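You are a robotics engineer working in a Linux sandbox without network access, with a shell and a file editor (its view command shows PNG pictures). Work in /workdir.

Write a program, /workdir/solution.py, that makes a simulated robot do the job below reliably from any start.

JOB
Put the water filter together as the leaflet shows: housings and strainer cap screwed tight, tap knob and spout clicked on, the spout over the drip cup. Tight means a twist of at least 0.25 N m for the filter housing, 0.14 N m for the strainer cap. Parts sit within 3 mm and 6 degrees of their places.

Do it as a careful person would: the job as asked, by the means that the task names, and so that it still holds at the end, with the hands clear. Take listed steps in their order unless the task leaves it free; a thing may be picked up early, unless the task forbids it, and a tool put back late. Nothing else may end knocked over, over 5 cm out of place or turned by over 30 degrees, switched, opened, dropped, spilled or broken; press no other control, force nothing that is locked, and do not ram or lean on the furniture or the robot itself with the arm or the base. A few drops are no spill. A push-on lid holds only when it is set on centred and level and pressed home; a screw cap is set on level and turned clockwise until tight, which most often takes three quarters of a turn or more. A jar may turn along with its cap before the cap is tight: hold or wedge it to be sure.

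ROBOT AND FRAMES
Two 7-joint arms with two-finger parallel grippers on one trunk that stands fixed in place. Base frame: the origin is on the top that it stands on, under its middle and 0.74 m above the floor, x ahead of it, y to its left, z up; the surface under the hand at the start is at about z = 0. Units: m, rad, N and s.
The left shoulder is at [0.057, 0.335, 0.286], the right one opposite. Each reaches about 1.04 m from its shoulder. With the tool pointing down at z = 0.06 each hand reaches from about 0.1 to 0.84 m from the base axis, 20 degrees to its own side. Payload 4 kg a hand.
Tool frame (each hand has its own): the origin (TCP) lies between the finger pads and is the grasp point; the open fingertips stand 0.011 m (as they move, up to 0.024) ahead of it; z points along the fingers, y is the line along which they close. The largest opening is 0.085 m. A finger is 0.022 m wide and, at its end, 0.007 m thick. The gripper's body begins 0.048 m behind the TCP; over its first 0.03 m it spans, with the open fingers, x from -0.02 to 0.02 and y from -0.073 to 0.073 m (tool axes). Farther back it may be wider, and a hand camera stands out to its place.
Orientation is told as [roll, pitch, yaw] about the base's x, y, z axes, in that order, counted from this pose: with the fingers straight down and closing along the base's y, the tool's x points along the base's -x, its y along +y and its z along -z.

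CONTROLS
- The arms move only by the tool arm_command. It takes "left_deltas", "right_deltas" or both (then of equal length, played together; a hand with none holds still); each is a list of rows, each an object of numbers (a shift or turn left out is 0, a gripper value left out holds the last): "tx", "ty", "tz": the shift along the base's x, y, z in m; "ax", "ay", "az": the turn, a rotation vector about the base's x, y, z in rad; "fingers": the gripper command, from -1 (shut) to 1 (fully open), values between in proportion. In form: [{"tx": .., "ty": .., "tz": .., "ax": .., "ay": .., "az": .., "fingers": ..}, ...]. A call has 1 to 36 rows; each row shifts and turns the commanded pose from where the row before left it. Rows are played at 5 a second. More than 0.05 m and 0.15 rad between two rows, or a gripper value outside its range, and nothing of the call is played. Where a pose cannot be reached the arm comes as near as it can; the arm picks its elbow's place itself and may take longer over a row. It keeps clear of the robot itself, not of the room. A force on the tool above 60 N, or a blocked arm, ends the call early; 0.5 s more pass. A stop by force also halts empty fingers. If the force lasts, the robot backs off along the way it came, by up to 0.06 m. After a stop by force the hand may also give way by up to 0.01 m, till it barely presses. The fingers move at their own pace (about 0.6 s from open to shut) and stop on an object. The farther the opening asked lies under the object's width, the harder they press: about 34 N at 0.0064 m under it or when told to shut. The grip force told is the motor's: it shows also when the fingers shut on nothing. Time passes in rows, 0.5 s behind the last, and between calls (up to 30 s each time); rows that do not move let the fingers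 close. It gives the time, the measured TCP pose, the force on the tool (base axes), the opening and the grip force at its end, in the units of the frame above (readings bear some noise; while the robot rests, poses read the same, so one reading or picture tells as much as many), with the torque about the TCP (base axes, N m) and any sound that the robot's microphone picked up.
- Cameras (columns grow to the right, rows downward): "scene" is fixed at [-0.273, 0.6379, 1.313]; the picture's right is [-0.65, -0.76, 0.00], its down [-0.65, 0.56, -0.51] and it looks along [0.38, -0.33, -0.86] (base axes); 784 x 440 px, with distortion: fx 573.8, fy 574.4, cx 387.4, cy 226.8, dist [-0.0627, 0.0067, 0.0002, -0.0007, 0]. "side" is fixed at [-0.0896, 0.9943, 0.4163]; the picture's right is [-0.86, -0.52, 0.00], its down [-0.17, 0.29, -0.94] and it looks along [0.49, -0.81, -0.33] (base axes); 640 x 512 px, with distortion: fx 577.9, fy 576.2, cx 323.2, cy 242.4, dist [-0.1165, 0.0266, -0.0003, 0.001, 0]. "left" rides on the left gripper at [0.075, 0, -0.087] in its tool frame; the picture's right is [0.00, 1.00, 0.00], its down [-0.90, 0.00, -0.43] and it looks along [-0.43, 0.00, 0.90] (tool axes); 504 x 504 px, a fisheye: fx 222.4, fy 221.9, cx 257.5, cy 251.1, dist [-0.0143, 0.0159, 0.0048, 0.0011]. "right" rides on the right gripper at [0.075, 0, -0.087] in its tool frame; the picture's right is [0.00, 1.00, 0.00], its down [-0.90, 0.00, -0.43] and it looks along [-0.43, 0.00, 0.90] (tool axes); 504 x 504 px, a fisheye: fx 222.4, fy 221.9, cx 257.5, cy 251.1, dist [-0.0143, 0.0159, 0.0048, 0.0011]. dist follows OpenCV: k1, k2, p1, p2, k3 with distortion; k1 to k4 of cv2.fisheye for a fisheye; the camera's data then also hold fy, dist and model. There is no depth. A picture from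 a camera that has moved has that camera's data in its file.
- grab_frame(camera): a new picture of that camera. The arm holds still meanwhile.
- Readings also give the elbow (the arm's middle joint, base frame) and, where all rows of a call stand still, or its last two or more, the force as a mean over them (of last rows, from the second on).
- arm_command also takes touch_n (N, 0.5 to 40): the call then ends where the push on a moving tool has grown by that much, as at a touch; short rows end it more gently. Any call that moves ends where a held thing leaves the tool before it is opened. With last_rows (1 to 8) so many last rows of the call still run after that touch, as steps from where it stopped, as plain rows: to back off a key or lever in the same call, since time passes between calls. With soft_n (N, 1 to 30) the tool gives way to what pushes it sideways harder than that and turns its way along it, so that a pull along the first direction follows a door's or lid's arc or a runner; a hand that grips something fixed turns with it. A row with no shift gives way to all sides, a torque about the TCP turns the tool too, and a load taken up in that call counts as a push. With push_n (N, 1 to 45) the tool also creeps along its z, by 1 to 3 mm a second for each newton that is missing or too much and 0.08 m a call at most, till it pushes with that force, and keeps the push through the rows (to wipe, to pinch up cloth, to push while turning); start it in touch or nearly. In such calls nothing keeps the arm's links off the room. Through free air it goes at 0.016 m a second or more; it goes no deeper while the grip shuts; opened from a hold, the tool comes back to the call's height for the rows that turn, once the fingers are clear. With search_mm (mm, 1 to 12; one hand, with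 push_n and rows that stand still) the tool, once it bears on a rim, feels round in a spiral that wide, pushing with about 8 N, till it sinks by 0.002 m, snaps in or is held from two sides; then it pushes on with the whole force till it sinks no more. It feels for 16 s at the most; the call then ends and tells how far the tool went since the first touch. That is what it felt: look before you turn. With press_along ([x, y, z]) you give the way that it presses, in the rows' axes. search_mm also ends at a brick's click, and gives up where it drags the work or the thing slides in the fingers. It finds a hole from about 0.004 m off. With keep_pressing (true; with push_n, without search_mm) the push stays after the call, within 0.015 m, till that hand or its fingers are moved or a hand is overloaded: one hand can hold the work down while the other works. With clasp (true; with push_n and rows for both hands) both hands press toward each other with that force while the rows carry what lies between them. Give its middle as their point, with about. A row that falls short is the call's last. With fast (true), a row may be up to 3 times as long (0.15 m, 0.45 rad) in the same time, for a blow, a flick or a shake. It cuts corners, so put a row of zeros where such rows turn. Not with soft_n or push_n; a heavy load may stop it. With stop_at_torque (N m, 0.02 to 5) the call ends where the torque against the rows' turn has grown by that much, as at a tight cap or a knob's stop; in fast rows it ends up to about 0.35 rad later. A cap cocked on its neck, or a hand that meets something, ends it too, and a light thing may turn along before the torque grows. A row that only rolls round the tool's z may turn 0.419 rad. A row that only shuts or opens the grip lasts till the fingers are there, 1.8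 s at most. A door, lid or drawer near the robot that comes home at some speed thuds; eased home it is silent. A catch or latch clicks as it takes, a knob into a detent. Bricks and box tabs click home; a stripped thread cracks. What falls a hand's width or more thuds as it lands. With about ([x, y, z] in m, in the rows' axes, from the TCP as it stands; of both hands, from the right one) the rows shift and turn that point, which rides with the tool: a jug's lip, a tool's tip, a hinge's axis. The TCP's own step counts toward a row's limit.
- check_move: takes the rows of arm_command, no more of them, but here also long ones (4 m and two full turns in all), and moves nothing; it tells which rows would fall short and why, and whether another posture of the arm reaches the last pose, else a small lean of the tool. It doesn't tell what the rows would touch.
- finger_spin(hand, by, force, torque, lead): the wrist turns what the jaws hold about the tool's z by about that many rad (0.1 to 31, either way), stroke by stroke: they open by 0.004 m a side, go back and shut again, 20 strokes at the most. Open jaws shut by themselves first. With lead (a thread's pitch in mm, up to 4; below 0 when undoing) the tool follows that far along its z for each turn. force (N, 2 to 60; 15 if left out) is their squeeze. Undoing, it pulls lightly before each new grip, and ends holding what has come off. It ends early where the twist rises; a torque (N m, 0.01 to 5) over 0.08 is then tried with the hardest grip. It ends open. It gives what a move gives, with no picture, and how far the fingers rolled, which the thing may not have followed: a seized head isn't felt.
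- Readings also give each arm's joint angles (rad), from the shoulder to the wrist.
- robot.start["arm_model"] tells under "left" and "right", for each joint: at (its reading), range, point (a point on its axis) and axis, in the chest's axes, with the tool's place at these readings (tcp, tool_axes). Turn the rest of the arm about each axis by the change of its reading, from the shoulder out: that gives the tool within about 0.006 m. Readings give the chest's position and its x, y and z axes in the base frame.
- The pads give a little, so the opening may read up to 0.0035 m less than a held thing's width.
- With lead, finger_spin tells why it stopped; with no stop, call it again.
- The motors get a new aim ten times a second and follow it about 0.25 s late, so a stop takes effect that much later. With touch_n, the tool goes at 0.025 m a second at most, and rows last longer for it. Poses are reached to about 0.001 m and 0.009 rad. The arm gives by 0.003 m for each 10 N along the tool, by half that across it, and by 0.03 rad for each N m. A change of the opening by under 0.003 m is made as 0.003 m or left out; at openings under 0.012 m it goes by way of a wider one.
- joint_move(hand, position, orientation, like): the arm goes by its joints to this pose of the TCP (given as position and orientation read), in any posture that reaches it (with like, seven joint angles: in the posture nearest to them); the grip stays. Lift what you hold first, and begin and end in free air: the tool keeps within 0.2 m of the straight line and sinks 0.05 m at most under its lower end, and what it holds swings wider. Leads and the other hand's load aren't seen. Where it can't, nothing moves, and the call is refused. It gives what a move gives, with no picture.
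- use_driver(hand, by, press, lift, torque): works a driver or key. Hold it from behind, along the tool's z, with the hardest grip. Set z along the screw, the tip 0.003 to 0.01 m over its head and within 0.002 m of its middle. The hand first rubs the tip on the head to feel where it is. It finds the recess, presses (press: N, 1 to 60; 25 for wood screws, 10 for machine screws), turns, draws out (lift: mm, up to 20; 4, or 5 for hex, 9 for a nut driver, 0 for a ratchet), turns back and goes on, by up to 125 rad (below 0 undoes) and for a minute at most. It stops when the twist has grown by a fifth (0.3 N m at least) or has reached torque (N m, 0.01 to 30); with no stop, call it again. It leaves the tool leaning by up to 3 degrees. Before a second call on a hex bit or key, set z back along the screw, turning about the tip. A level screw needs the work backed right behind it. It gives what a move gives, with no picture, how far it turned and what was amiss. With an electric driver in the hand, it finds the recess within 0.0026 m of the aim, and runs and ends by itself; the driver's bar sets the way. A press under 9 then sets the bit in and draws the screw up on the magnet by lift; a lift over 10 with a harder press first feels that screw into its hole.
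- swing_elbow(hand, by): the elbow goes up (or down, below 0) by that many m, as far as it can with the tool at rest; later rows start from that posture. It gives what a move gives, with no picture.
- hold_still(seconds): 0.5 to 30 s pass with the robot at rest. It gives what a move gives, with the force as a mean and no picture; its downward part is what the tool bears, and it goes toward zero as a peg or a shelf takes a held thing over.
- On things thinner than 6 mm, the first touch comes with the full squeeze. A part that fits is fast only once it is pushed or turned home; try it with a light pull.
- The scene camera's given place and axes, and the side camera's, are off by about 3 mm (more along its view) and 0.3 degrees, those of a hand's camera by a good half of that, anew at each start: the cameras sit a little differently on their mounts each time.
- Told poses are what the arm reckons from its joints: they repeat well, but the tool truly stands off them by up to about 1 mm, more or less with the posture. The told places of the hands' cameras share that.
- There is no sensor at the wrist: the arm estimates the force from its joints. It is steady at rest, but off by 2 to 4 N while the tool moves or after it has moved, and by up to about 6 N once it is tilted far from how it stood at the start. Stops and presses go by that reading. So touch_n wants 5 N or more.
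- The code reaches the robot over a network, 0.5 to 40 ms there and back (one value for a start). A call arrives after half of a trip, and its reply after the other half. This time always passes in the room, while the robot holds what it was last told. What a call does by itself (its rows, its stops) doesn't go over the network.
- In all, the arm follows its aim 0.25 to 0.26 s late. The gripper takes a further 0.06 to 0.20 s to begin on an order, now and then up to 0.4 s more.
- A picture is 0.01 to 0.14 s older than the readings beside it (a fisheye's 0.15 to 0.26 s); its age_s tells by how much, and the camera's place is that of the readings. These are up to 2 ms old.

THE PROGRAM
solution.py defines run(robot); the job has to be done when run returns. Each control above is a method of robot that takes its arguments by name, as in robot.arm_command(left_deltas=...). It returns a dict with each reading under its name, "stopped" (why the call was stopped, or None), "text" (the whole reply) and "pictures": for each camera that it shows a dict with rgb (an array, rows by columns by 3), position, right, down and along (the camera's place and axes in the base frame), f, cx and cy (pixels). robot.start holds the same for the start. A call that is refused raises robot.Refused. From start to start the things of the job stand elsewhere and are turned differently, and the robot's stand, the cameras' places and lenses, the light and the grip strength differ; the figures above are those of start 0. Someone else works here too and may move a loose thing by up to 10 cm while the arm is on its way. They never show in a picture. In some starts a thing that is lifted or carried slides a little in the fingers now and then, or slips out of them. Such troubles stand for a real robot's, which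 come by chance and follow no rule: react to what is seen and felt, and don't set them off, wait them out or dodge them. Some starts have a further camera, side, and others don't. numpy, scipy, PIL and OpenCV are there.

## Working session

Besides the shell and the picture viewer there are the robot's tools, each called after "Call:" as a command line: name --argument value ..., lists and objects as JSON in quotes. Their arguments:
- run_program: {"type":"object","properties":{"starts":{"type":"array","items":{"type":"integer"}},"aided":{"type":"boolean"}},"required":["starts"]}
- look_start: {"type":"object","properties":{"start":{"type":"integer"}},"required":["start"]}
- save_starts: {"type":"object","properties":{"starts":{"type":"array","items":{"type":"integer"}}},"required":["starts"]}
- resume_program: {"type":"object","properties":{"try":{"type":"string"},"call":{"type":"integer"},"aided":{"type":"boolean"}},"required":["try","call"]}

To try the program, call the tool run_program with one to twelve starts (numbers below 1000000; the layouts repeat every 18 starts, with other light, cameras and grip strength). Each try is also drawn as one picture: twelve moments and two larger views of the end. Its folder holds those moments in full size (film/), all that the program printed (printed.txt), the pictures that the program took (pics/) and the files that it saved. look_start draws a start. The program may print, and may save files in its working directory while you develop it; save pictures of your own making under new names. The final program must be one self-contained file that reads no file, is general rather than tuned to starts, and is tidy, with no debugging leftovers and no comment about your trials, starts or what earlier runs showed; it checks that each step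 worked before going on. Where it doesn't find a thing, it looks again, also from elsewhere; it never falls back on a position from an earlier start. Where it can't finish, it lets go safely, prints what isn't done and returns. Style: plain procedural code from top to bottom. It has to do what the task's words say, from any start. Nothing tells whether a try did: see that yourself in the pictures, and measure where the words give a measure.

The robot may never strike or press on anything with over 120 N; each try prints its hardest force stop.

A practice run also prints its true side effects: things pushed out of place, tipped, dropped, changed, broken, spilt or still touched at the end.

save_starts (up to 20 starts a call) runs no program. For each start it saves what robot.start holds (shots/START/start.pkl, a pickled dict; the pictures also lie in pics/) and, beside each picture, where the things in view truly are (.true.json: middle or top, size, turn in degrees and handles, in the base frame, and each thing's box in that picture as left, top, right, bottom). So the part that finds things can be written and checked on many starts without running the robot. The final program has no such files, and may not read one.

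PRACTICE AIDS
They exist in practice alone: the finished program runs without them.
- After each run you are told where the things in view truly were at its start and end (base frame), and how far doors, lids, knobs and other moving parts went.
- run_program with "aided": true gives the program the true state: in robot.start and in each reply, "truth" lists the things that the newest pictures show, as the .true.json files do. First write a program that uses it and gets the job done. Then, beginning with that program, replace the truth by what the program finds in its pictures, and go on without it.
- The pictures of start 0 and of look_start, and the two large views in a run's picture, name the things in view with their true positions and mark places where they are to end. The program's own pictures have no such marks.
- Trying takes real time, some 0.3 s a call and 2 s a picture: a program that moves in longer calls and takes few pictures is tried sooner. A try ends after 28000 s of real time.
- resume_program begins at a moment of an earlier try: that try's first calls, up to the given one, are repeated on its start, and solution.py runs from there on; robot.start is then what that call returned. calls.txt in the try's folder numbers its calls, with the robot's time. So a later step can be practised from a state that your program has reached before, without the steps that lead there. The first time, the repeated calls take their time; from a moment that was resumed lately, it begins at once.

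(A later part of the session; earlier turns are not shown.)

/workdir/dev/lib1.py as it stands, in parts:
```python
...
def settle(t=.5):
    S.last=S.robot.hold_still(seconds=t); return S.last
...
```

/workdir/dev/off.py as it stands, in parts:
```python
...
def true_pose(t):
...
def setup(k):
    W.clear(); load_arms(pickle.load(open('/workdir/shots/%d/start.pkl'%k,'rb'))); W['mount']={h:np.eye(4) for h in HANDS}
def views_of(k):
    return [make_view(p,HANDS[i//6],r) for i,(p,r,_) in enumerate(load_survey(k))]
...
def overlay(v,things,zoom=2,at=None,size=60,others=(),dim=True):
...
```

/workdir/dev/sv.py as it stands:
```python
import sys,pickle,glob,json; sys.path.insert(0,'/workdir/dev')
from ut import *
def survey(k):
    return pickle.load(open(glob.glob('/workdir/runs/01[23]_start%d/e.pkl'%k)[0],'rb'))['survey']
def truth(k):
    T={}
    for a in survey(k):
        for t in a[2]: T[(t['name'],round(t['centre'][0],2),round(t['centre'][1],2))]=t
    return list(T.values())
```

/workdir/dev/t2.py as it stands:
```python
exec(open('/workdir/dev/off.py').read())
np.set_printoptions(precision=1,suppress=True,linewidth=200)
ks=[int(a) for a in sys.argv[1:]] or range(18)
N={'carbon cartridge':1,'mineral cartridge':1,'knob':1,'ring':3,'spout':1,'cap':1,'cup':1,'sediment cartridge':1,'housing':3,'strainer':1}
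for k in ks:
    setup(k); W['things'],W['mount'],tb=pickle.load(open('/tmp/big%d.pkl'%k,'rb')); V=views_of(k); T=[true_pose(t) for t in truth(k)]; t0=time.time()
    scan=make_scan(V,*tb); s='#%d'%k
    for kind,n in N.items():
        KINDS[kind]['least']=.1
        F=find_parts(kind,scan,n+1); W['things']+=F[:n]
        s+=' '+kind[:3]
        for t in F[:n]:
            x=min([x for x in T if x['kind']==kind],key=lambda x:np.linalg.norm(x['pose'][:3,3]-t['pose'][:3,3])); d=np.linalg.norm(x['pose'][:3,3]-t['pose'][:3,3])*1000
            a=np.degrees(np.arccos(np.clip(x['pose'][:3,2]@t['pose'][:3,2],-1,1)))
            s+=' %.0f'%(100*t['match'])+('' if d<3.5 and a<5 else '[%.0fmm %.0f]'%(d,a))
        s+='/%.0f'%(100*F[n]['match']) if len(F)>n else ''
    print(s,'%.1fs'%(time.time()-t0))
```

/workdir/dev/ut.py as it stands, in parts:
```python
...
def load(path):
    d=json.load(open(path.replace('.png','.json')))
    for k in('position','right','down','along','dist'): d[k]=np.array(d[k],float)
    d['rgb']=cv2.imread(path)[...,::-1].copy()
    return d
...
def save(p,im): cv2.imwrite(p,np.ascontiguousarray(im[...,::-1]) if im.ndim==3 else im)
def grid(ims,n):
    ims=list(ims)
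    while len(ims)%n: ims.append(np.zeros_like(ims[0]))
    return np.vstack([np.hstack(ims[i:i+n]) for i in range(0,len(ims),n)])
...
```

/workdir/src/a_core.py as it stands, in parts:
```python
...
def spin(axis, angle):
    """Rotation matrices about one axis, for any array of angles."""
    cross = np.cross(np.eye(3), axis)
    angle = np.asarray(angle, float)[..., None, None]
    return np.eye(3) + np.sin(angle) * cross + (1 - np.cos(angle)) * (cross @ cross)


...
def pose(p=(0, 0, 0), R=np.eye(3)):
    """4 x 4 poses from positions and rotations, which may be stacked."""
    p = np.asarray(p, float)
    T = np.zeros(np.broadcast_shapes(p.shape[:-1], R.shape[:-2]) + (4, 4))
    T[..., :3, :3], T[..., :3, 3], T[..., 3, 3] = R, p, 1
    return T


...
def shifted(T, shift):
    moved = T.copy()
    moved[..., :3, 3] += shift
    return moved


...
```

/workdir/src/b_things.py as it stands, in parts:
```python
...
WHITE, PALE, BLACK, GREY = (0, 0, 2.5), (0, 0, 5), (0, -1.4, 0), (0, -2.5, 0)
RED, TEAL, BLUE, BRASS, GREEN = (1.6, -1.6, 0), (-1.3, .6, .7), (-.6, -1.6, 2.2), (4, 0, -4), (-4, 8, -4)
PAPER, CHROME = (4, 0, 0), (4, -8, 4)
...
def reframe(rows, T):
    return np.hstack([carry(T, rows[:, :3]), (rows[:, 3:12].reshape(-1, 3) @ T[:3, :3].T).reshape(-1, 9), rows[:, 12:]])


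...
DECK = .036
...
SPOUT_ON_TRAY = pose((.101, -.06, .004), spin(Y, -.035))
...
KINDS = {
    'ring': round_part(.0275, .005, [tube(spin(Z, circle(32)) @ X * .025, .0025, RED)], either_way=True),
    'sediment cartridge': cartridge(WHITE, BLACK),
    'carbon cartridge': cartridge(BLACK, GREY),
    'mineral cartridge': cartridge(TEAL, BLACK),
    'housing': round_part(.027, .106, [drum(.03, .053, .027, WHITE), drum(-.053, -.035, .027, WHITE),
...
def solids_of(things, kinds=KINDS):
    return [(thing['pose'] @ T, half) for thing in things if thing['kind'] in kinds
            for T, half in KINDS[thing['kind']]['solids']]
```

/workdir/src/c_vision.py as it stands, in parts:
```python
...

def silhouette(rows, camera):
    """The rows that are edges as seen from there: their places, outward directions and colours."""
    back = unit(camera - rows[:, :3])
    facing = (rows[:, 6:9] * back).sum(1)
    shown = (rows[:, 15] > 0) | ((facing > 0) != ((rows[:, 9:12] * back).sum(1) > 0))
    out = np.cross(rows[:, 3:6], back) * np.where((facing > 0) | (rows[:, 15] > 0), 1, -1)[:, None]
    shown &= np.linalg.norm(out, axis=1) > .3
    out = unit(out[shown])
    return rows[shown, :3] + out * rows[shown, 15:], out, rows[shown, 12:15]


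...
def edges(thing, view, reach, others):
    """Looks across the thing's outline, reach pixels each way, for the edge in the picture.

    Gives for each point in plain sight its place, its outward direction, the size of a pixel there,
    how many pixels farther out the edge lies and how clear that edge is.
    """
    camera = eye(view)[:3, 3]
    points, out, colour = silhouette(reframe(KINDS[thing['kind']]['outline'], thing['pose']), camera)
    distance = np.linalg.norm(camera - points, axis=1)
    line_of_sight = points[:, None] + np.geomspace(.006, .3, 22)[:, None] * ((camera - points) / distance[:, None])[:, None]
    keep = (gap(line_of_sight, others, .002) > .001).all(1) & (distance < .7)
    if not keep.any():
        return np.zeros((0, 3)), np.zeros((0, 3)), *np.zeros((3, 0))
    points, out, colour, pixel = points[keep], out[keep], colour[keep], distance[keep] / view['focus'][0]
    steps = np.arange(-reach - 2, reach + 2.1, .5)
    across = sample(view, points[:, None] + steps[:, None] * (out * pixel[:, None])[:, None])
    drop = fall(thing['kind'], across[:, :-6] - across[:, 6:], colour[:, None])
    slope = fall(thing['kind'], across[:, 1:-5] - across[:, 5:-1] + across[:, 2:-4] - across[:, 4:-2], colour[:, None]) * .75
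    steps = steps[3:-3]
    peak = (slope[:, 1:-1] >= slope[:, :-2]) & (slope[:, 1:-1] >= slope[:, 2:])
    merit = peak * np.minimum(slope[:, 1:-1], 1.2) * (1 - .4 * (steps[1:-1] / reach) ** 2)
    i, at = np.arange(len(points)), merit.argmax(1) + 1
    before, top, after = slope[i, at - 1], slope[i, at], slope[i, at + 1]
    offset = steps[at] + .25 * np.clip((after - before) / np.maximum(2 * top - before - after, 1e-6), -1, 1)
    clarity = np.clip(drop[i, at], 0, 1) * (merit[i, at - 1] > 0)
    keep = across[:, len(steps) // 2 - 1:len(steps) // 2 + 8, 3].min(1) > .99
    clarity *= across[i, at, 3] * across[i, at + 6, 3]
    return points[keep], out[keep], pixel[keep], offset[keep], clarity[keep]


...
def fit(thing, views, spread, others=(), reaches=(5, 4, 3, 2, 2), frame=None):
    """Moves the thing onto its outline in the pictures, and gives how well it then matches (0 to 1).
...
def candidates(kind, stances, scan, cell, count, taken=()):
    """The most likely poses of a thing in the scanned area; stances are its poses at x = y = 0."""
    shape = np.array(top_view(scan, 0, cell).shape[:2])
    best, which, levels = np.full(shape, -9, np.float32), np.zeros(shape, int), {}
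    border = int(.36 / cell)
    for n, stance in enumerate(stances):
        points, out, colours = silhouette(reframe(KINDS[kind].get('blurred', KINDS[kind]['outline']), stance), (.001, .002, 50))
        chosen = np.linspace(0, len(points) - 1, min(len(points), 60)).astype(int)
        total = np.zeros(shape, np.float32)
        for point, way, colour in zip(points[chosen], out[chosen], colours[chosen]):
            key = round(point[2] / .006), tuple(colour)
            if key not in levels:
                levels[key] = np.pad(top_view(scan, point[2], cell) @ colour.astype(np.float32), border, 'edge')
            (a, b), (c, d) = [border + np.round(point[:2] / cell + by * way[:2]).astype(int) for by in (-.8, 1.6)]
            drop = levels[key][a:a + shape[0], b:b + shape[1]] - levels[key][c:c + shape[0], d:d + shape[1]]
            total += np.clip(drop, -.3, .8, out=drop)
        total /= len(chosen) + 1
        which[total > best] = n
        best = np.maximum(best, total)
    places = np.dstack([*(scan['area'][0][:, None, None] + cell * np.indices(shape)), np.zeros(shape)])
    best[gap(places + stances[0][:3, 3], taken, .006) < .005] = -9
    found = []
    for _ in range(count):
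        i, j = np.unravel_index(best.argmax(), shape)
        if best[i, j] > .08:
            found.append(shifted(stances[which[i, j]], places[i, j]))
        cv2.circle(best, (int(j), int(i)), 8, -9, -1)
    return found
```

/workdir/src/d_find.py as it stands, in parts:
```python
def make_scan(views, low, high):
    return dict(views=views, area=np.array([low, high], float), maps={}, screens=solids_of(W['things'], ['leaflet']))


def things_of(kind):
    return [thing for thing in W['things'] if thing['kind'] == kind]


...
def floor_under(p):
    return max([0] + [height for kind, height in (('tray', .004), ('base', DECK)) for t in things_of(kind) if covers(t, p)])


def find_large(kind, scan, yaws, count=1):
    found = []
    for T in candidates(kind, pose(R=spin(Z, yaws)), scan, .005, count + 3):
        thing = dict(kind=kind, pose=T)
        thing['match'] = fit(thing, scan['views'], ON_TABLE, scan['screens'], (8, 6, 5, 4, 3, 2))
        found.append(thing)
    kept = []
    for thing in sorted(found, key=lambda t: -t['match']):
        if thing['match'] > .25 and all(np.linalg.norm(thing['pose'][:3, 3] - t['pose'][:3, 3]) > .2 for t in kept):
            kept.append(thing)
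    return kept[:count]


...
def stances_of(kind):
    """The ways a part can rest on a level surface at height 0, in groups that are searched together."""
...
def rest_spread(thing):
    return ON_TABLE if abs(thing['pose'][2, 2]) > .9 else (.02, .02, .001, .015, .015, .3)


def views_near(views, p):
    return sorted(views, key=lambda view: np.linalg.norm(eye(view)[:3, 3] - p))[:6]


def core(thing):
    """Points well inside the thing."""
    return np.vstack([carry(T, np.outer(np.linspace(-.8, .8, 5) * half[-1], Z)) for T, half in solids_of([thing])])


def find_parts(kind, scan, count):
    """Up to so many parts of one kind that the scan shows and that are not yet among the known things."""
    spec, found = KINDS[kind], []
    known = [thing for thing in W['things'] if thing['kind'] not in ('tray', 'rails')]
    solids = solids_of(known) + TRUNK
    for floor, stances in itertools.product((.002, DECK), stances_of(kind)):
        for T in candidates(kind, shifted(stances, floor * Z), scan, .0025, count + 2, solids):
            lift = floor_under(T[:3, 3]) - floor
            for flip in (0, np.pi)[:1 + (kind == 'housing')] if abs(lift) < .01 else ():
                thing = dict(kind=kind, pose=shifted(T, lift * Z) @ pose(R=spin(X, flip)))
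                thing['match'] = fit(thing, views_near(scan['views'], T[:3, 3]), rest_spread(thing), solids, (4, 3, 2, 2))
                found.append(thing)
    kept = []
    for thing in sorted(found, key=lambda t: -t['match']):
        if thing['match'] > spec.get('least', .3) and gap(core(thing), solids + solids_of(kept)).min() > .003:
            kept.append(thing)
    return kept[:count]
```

View /workdir/dev/a.png

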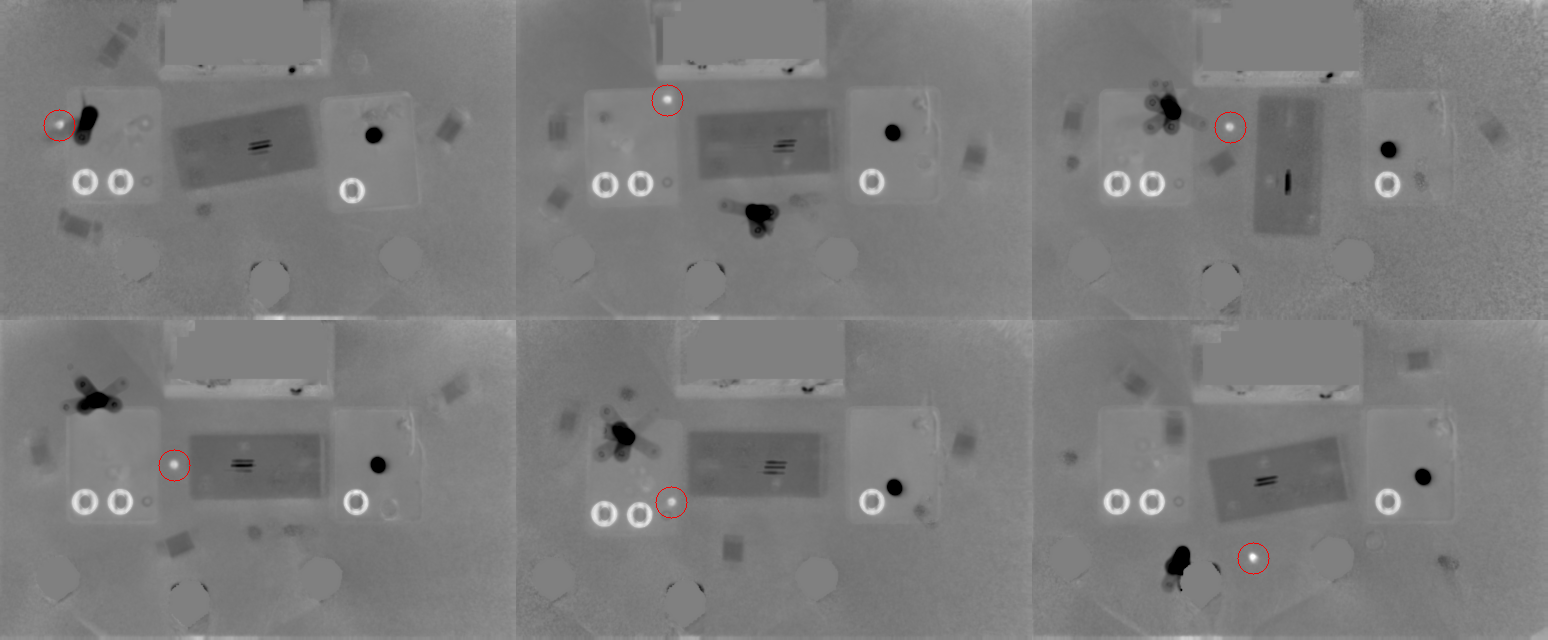

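```bash
cd /workdir; python3 - <<'EOF'
s=open('src/b_things.py').read()
s=s.replace("(4, 0, -4)","(5, 1, -6)")
open('src/b_things.py','w').write(s)
s=open('src/c_vision.py').read()
s=s.replace('''def silhouette(rows, camera):
    """The rows that are edges as seen from there: their places, outward directions and colours."""
''','''def silhouette(kind, T, camera):
    """The edges of a thing as seen from there: their places, outward directions and colours."""
    far = np.linalg.norm(camera - T[:3, 3]) > .32
    rows = reframe(KINDS[kind]['blurred' if far and 'blurred' in KINDS[kind] else 'outline'], T)
''')
s=s.replace("silhouette(reframe(KINDS[thing['kind']]['outline'], thing['pose']), camera)","silhouette(thing['kind'], thing['pose'], camera)")
s=s.replace("silhouette(reframe(KINDS[kind].get('blurred', KINDS[kind]['outline']), stance), (.001, .002, 50))","silhouette(kind, stance, np.array([.001, .002, 50]))")
open('src/c_vision.py','w').write(s)
s=open('src/d_find.py').read()
old=s[s.index("    for floor, stances in itertools.product((.002, DECK)"):s.index("    kept = []\n    for thing in sorted(found, key=lambda t: -t['match']):\n        if thing['match'] > spec")]
s=s.replace(old,'''    guesses = [tray['pose'] @ pose(R=spin(Z, yaw)) @ SPOUT_ON_TRAY for tray in things_of('tray') for yaw in (0, np.pi)
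               if kind == 'spout']
    for floor, stances in itertools.product((.002, DECK), stances_of(kind)):
        for T in candidates(kind, shifted(stances, floor * Z), scan, .0025, 3 * count + 1, solids):
            lift = floor_under(T[:3, 3]) - floor
            guesses += [shifted(T, lift * Z)] * (abs(lift) < .01)
    for T in guesses:
        thing = dict(kind=kind, pose=T)
        settle(thing, views_near(scan['views'], T[:3, 3]), solids)
        found.append(thing)
''')
s=s.replace('''def core(thing):''','''def settle(thing, views, others, reaches=(4, 3, 2, 2)):
    """Fits a resting part to the pictures, trying also the other way in which it may rest there."""
    T = thing['pose']
    height = T[2, 3] - floor_under(T[:3, 3])
    options = [dict(thing)]
    if thing['kind'] == 'housing':
        options.append(dict(thing, pose=T @ pose(R=spin(X, np.pi))))
    if thing['kind'] == 'ring':
        options.append(dict(thing, pose=shifted(T, (.013 - 2 * height) * Z)))
    for option in options:
        option['match'] = fit(option, views, rest_spread(option), others, reaches)
    thing.update(max(options, key=lambda option: option['match']))


def core(thing):''')
open('src/d_find.py','w').write(s)
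EOF
sed -i 's/scan=make_scan(V,\*tb); s=/scan=make_scan(V,tb[0]+.025,tb[1]-.025); s=/; s/F=find_parts(kind,scan,n+1)/F=find_parts(kind,scan,n+(n==1))/' dev/t2.py; python3 dev/t2.py | sed 's/\[[0-3]mm 9[01]\]//g'
```

```text
#0 car 84/32 min 56/13 kno 65/31 rin 79 60 59 spo 52/30 cap 74/44 cup 78/19 sed 44/24 hou 64 62 45 str 39[11mm 90]/24 11.7s
#1 car 87/28 min 78/21 kno 80/35 rin 81 71 69 spo 49/30 cap 85/49 cup 82/19 sed 63/33 hou 65 61 45 str 55[11mm 90]/27 11.9s
#2 car 89/29 min 64/21 kno 81/30 rin 82 76 73 spo 51/28 cap 79/32 cup 71/21 sed 61/33 hou 69 65 20[303mm 15] str 46/24 11.9s
#3 car 83/31 min 71/18 kno 78/31 rin 81 75 72 spo 46/27 cap 75/37 cup 64/15 sed 63/25 hou 71 65 65 str 44/24 11.6s
#4 car 88/34 min 77/15 kno 82/35 rin 78 76 75 spo 46/33 cap 78/38 cup 73[4mm 0]/23 sed 66/39 hou 63[1mm 36] 60 60 str 49/21 11.5s
#5 car 82/29 min 76/20 kno 79/33 rin 81 79 70 spo 50/28 cap 79/36 cup 69/17 sed 70/42 hou 73 70 60 str 51/25 11.5s
#6 car 84/49 min 72/19 kno 77/32 rin 81 76 75 spo 50/31 cap 78/38 cup 74/14 sed 68/49 hou 75 69 65 str 43/26 11.8s
#7 car 77/31 min 66/17 kno 72/29 rin 70 66 66 spo 46/28 cap 74/40 cup 68/24 sed 64/35 hou 65 60 59 str 46/26 12.0s
#8 car 87/35 min 72/17 kno 74/36 rin 79 78 75 spo 50/32 cap 83/37 cup 73/20 sed 59/50 hou 67 60 59 str 49/26 12.1s
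#9 car 89/32 min 61/18 kno 83/28 rin 83 72 67 spo 50/32 cap 83/42 cup 71/31 sed 57/28 hou 74[2mm 179] 67 58 str 49/23 12.1s
#10 car 77/28 min 73/17 kno 78/30 rin 79 75 66 spo 53/30 cap 80/29 cup 69/17 sed 65/43 hou 69 68 61 str 44/24 11.4s
#11 car 88/45 min 70/20 kno 80/32 rin 78 77 74 spo 51/32 cap 79/35 cup 70/17 sed 68/42 hou 67 67 50 str 44/24 11.5s
#12 car 77/45 min 70/19 kno 79/32 rin 78 74 71 spo 46/30 cap 75/46 cup 73/22 sed 64/49 hou 68 67 52[4mm 1] str 53/24 11.5s
#13 car 89/40 min 69/29 kno 82/29 rin 81 78 72 spo 47/31 cap 80/48 cup 77/21 sed 72/28 hou 82 68 62 str 44/24 11.8s
#14 car 83/32 min 75/22 kno 70[4mm 0]/31 rin 82 78 70 spo 47/29 cap 78/34 cup 66/17 sed 76/40 hou 75 63 52 str 45/25 12.1s
#15 car 73/32 min 75/17 kno 73/32 rin 82 79 63 spo 44/28 cap 75/28 cup 61/42 sed 69/45 hou 64 60 56 str 49/26 11.9s
#16 car 90/29 min 63/19 kno 82/29 rin 80 75 66 spo 51/27 cap 68/30 cup 69/18 sed 65/28 hou 75 63 63 str 50/19 12.1s
#17 car 81/31 min 76/19 kno 76/31 rin 81 78 65 spo 41/33 cap 82/31 cup 63/17 sed 60/34 hou 78 61 49 str 47/20 11.7s
```

```bash
cd /workdir; cat > dev/t8.py <<'EOF'
exec(open('/workdir/dev/off.py').read())
np.set_printoptions(precision=3,suppress=True,linewidth=200)
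k=2
setup(k); W['things'],W['mount'],tb=pickle.load(open('/tmp/big%d.pkl'%k,'rb')); V=views_of(k); T=[true_pose(t) for t in truth(k)]
scan=make_scan(V,tb[0]+.025,tb[1]-.025)
for st in stances_of('housing'):
    print([ (c[:3,3]*1000).round().tolist() for c in candidates('housing',shifted(st,.002*Z),scan,.0025,14,solids_of(W['things'],['base','leaflet']))])
ims=[]
for t in T:
    if t['kind']=='housing':
        vs=views_near(V,t['pose'][:3,3]); settle(t,vs,[]); print(t['match'],t['pose'][:3,3]); ims+=[overlay(v,[t],2.5,t['pose'][:3,3],45) for v in vs]
t=[true_pose(t) for t in truth(9) if 'hous' in t['name']]; setup(9); W['things'],W['mount'],tb=pickle.load(open('/tmp/big9.pkl','rb')); V=views_of(9)
for x in t:
    vs=views_near(V,x['pose'][:3,3]); a=x['pose'][:3,2].copy(); settle(x,vs,[])
    if x['pose'][:3,2]@a<0: ims+=[overlay(v,[x],2.5,x['pose'][:3,3],45) for v in vs]
save('/workdir/dev/a.png',grid(ims,6))
EOF
python3 dev/t8.py
```

```text
[[160.0, -602.0, 55.0], [648.0, -320.0, 55.0], [245.0, -470.0, 55.0], [190.0, -68.0, 55.0], [275.0, -462.0, 55.0], [208.0, 0.0, 55.0], [208.0, 22.0, 55.0], [285.0, -538.0, 55.0], [225.0, -468.0, 55.0], [310.0, -62.0, 55.0], [288.0, 5.0, 55.0], [610.0, -320.0, 55.0], [288.0, -60.0, 55.0], [68.0, 358.0, 55.0]]
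[[200.0, -25.0, 29.0], [175.0, -223.0, 29.0], [142.0, -143.0, 29.0], [252.0, -518.0, 29.0], [218.0, 57.0, 29.0], [180.0, -110.0, 29.0], [235.0, 0.0, 29.0], [272.0, -515.0, 29.0], [292.0, 55.0, 29.0], [370.0, 57.0, 29.0], [532.0, 217.0, 29.0], [392.0, 57.0, 29.0], [220.0, -27.0, 29.0], [252.0, 182.0, 29.0]]
0.5149105179329619 [0.533 0.217 0.028]
0.6937469339304538 [ 0.199 -0.027  0.028]
0.6493020111454859 [ 0.174 -0.223  0.028]
```

View /workdir/dev/a.png

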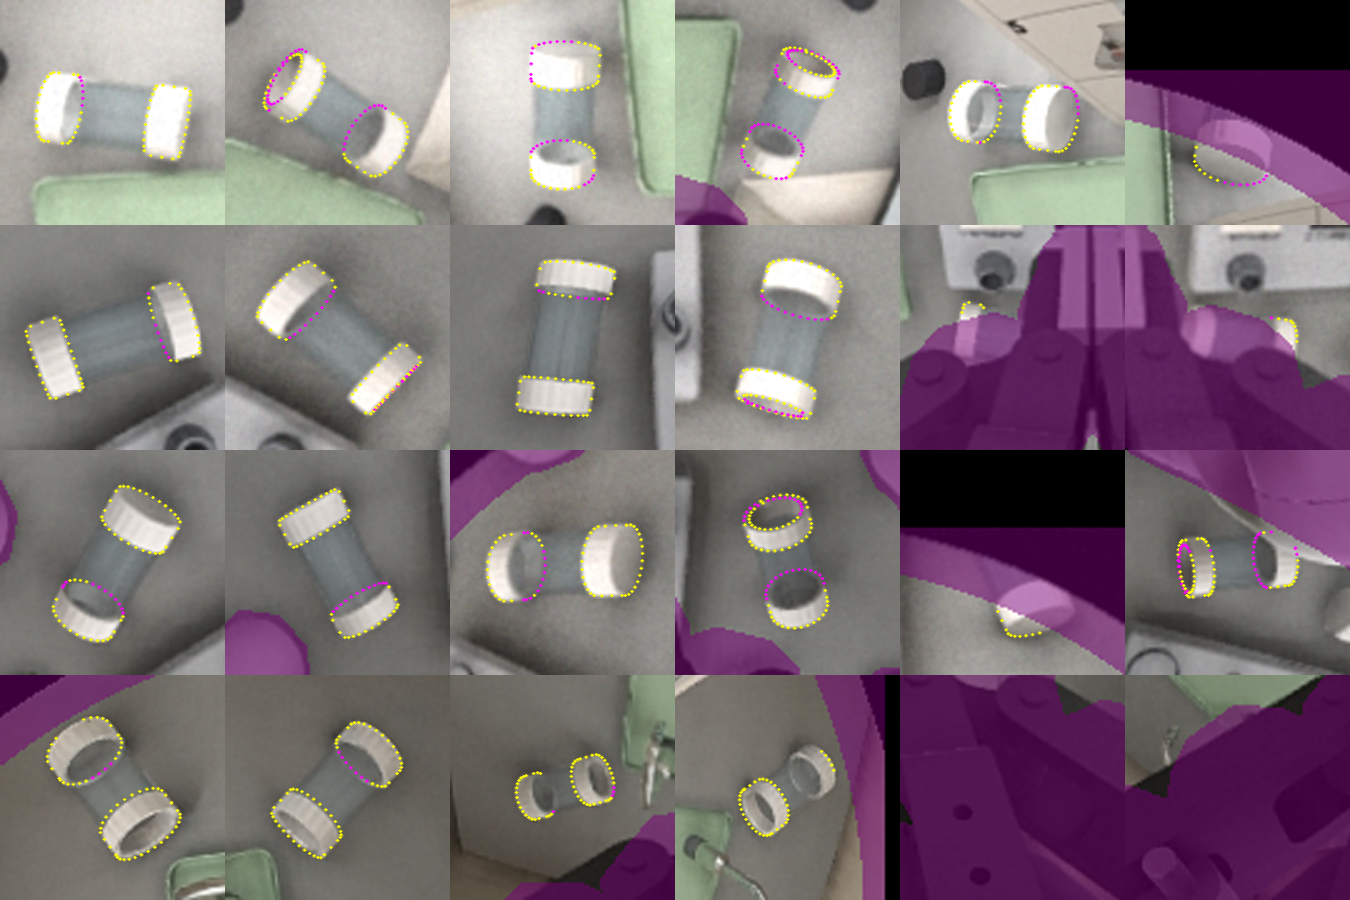

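```bash
cd /workdir; grep -h -o "the commanded pose now[^|]*" runs/01[45]_start12/printed.txt | head -3; grep -h -A22 "^time: 78.3" runs/014_start12/printed.txt | tail -12 | cut -c1-400; ls runs/015_start12; head -5 runs/015_start12/calls.txt | cut -c1-300
```

```text
the commanded pose now l
the commanded pose now l
the commanded pose now 
right_orientation: [-0.007, -0.002, -0.005]
right_ft_force: [-3.7, -4.2, 31.3]
right_mean force: [-3.58, -3.99, 28.92]
right_torque: [-0.08, 0.22, 0.0]
right_gripper_width: 0.0205
right_gripper_force: 4.6
right_joint angles: [0.559, 0.428, -0.024, 2.382, 0.047, 0.335, 2.513]
right_elbow: [0.211, -0.242, 0.6692]
right joints allow a turn about the tool's z of: [6.283, -1.92]
chest position: [-0.0001, -0.0, 0.2858]
chest axes: [[1.0, 0.0, 0.0003], [0.0, 1.0, -0.0002], [-0.0003, 0.0002, 1.0]]
([0.357, -0.514, 0.015], 114.0, 0)
calls.txt
e.pkl
film
film.png
pics
printed.txt
solution.py
1 9.9 s joint_move
2 15.5 s joint_move
3 16.6 s arm_command
4 17.5 s arm_command
5 18.5 s hold_still
```

```bash
cd /workdir; python3 - <<'EOF'
import pickle
D=pickle.load(open('runs/015_start12/e.pkl','rb'))
print(D['sp'][4][1]['text'][:1500])
s=pickle.load(open('shots/12/start.pkl','rb')); print([k for k in s])
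import glob
for k in range(18):
    s=pickle.load(open('shots/%d/start.pkl'%k,'rb')); print(k,s['left_position'],s['right_position'],s['left_joint angles'][:4],s['right_joint angles'][:4]) if k%3==1 else None
EOF
```

```text
time: 34.3
left_position: [0.2998, 0.5, 0.3999]
left_orientation: [0.0, 0.001, -2.004]
left_ft_force: [-0.9, 1.3, 1.1]
left_mean force: [-0.9, 1.3, 1.03]
left_torque: [-0.19, -0.25, -0.06]
left_gripper_width: 0.0853
left_gripper_force: 0.1
left_joint angles: [-0.698, -0.047, -0.073, 1.607, -0.002, 1.58, -0.513]
left_elbow: [0.0412, 0.3209, 0.7061]
right_position: [0.3807, -0.2698, 0.1525]
right_orientation: [0.002, -0.001, -3.14]
right_ft_force: [0.5, -0.6, 1.8]
right_mean force: [0.51, -0.67, 1.82]
right_torque: [-0.17, 0.24, 0.1]
right_gripper_width: 0.0101
right_gripper_force: 35.5
right_joint angles: [0.183, 0.269, 0.002, 2.121, 0.002, 0.754, -0.182]
right_elbow: [0.1709, -0.3151, 0.691]
chest position: [0.0, -0.0, 0.2858]
chest axes: [[1.0, 0.0, 0.0], [0.0, 1.0, 0.0], [0.0, 0.0, 1.0]]
['stopped', 'text', 'time', 'left_position', 'left_orientation', 'left_ft_force', 'left_torque', 'left_gripper_width', 'left_gripper_force', 'left_joint angles', 'left_elbow', 'right_position', 'right_orientation', 'right_ft_force', 'right_torque', 'right_gripper_width', 'right_gripper_force', 'right_joint angles', 'right_elbow', 'chest position', 'chest axes', 'pictures', 'arm_model']
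1 [0.4528, 0.6006, 0.2971] [0.3735, 0.0451, 0.2934] [-0.278, 0.435, 0.518, 1.377] [0.869, 0.443, -0.003, 1.328]
4 [0.4369, 0.1439, 0.2669] [0.4226, -0.182, 0.3294] [-0.093, 0.412, -0.789, 1.606] [-0.241, 0.29, -0.831, 1.546]
7 [0.4597, 0.5956, 0.2641] [0.3741, 0.0407, 0.3018] [-0.321, 0.454, 0.415, 1.442] [0.915, 0.431, 0.079, 1.321]
10 [0.4047, 0.218, 0.282] [0.4339, -0.153, 0.2571] [-0.175, 0.206, -0.586, 1.751] [-0.031, 0.372, -0.651, 1.653]
13 [0.4063, 0.2155, 0.3217] [0.536, -0.0873, 0.2668] [-0.578, 0.335, -1.201, 1.634] [0.208, 0.62, -0.496, 1.194]
16 [0.4223, 0.3426, 0.3466] [0.4553, -0.0617, 0.2527] [2.091, -0.735, 1.267, 1.627] [0.356, 0.476, -0.37, 1.452]
```

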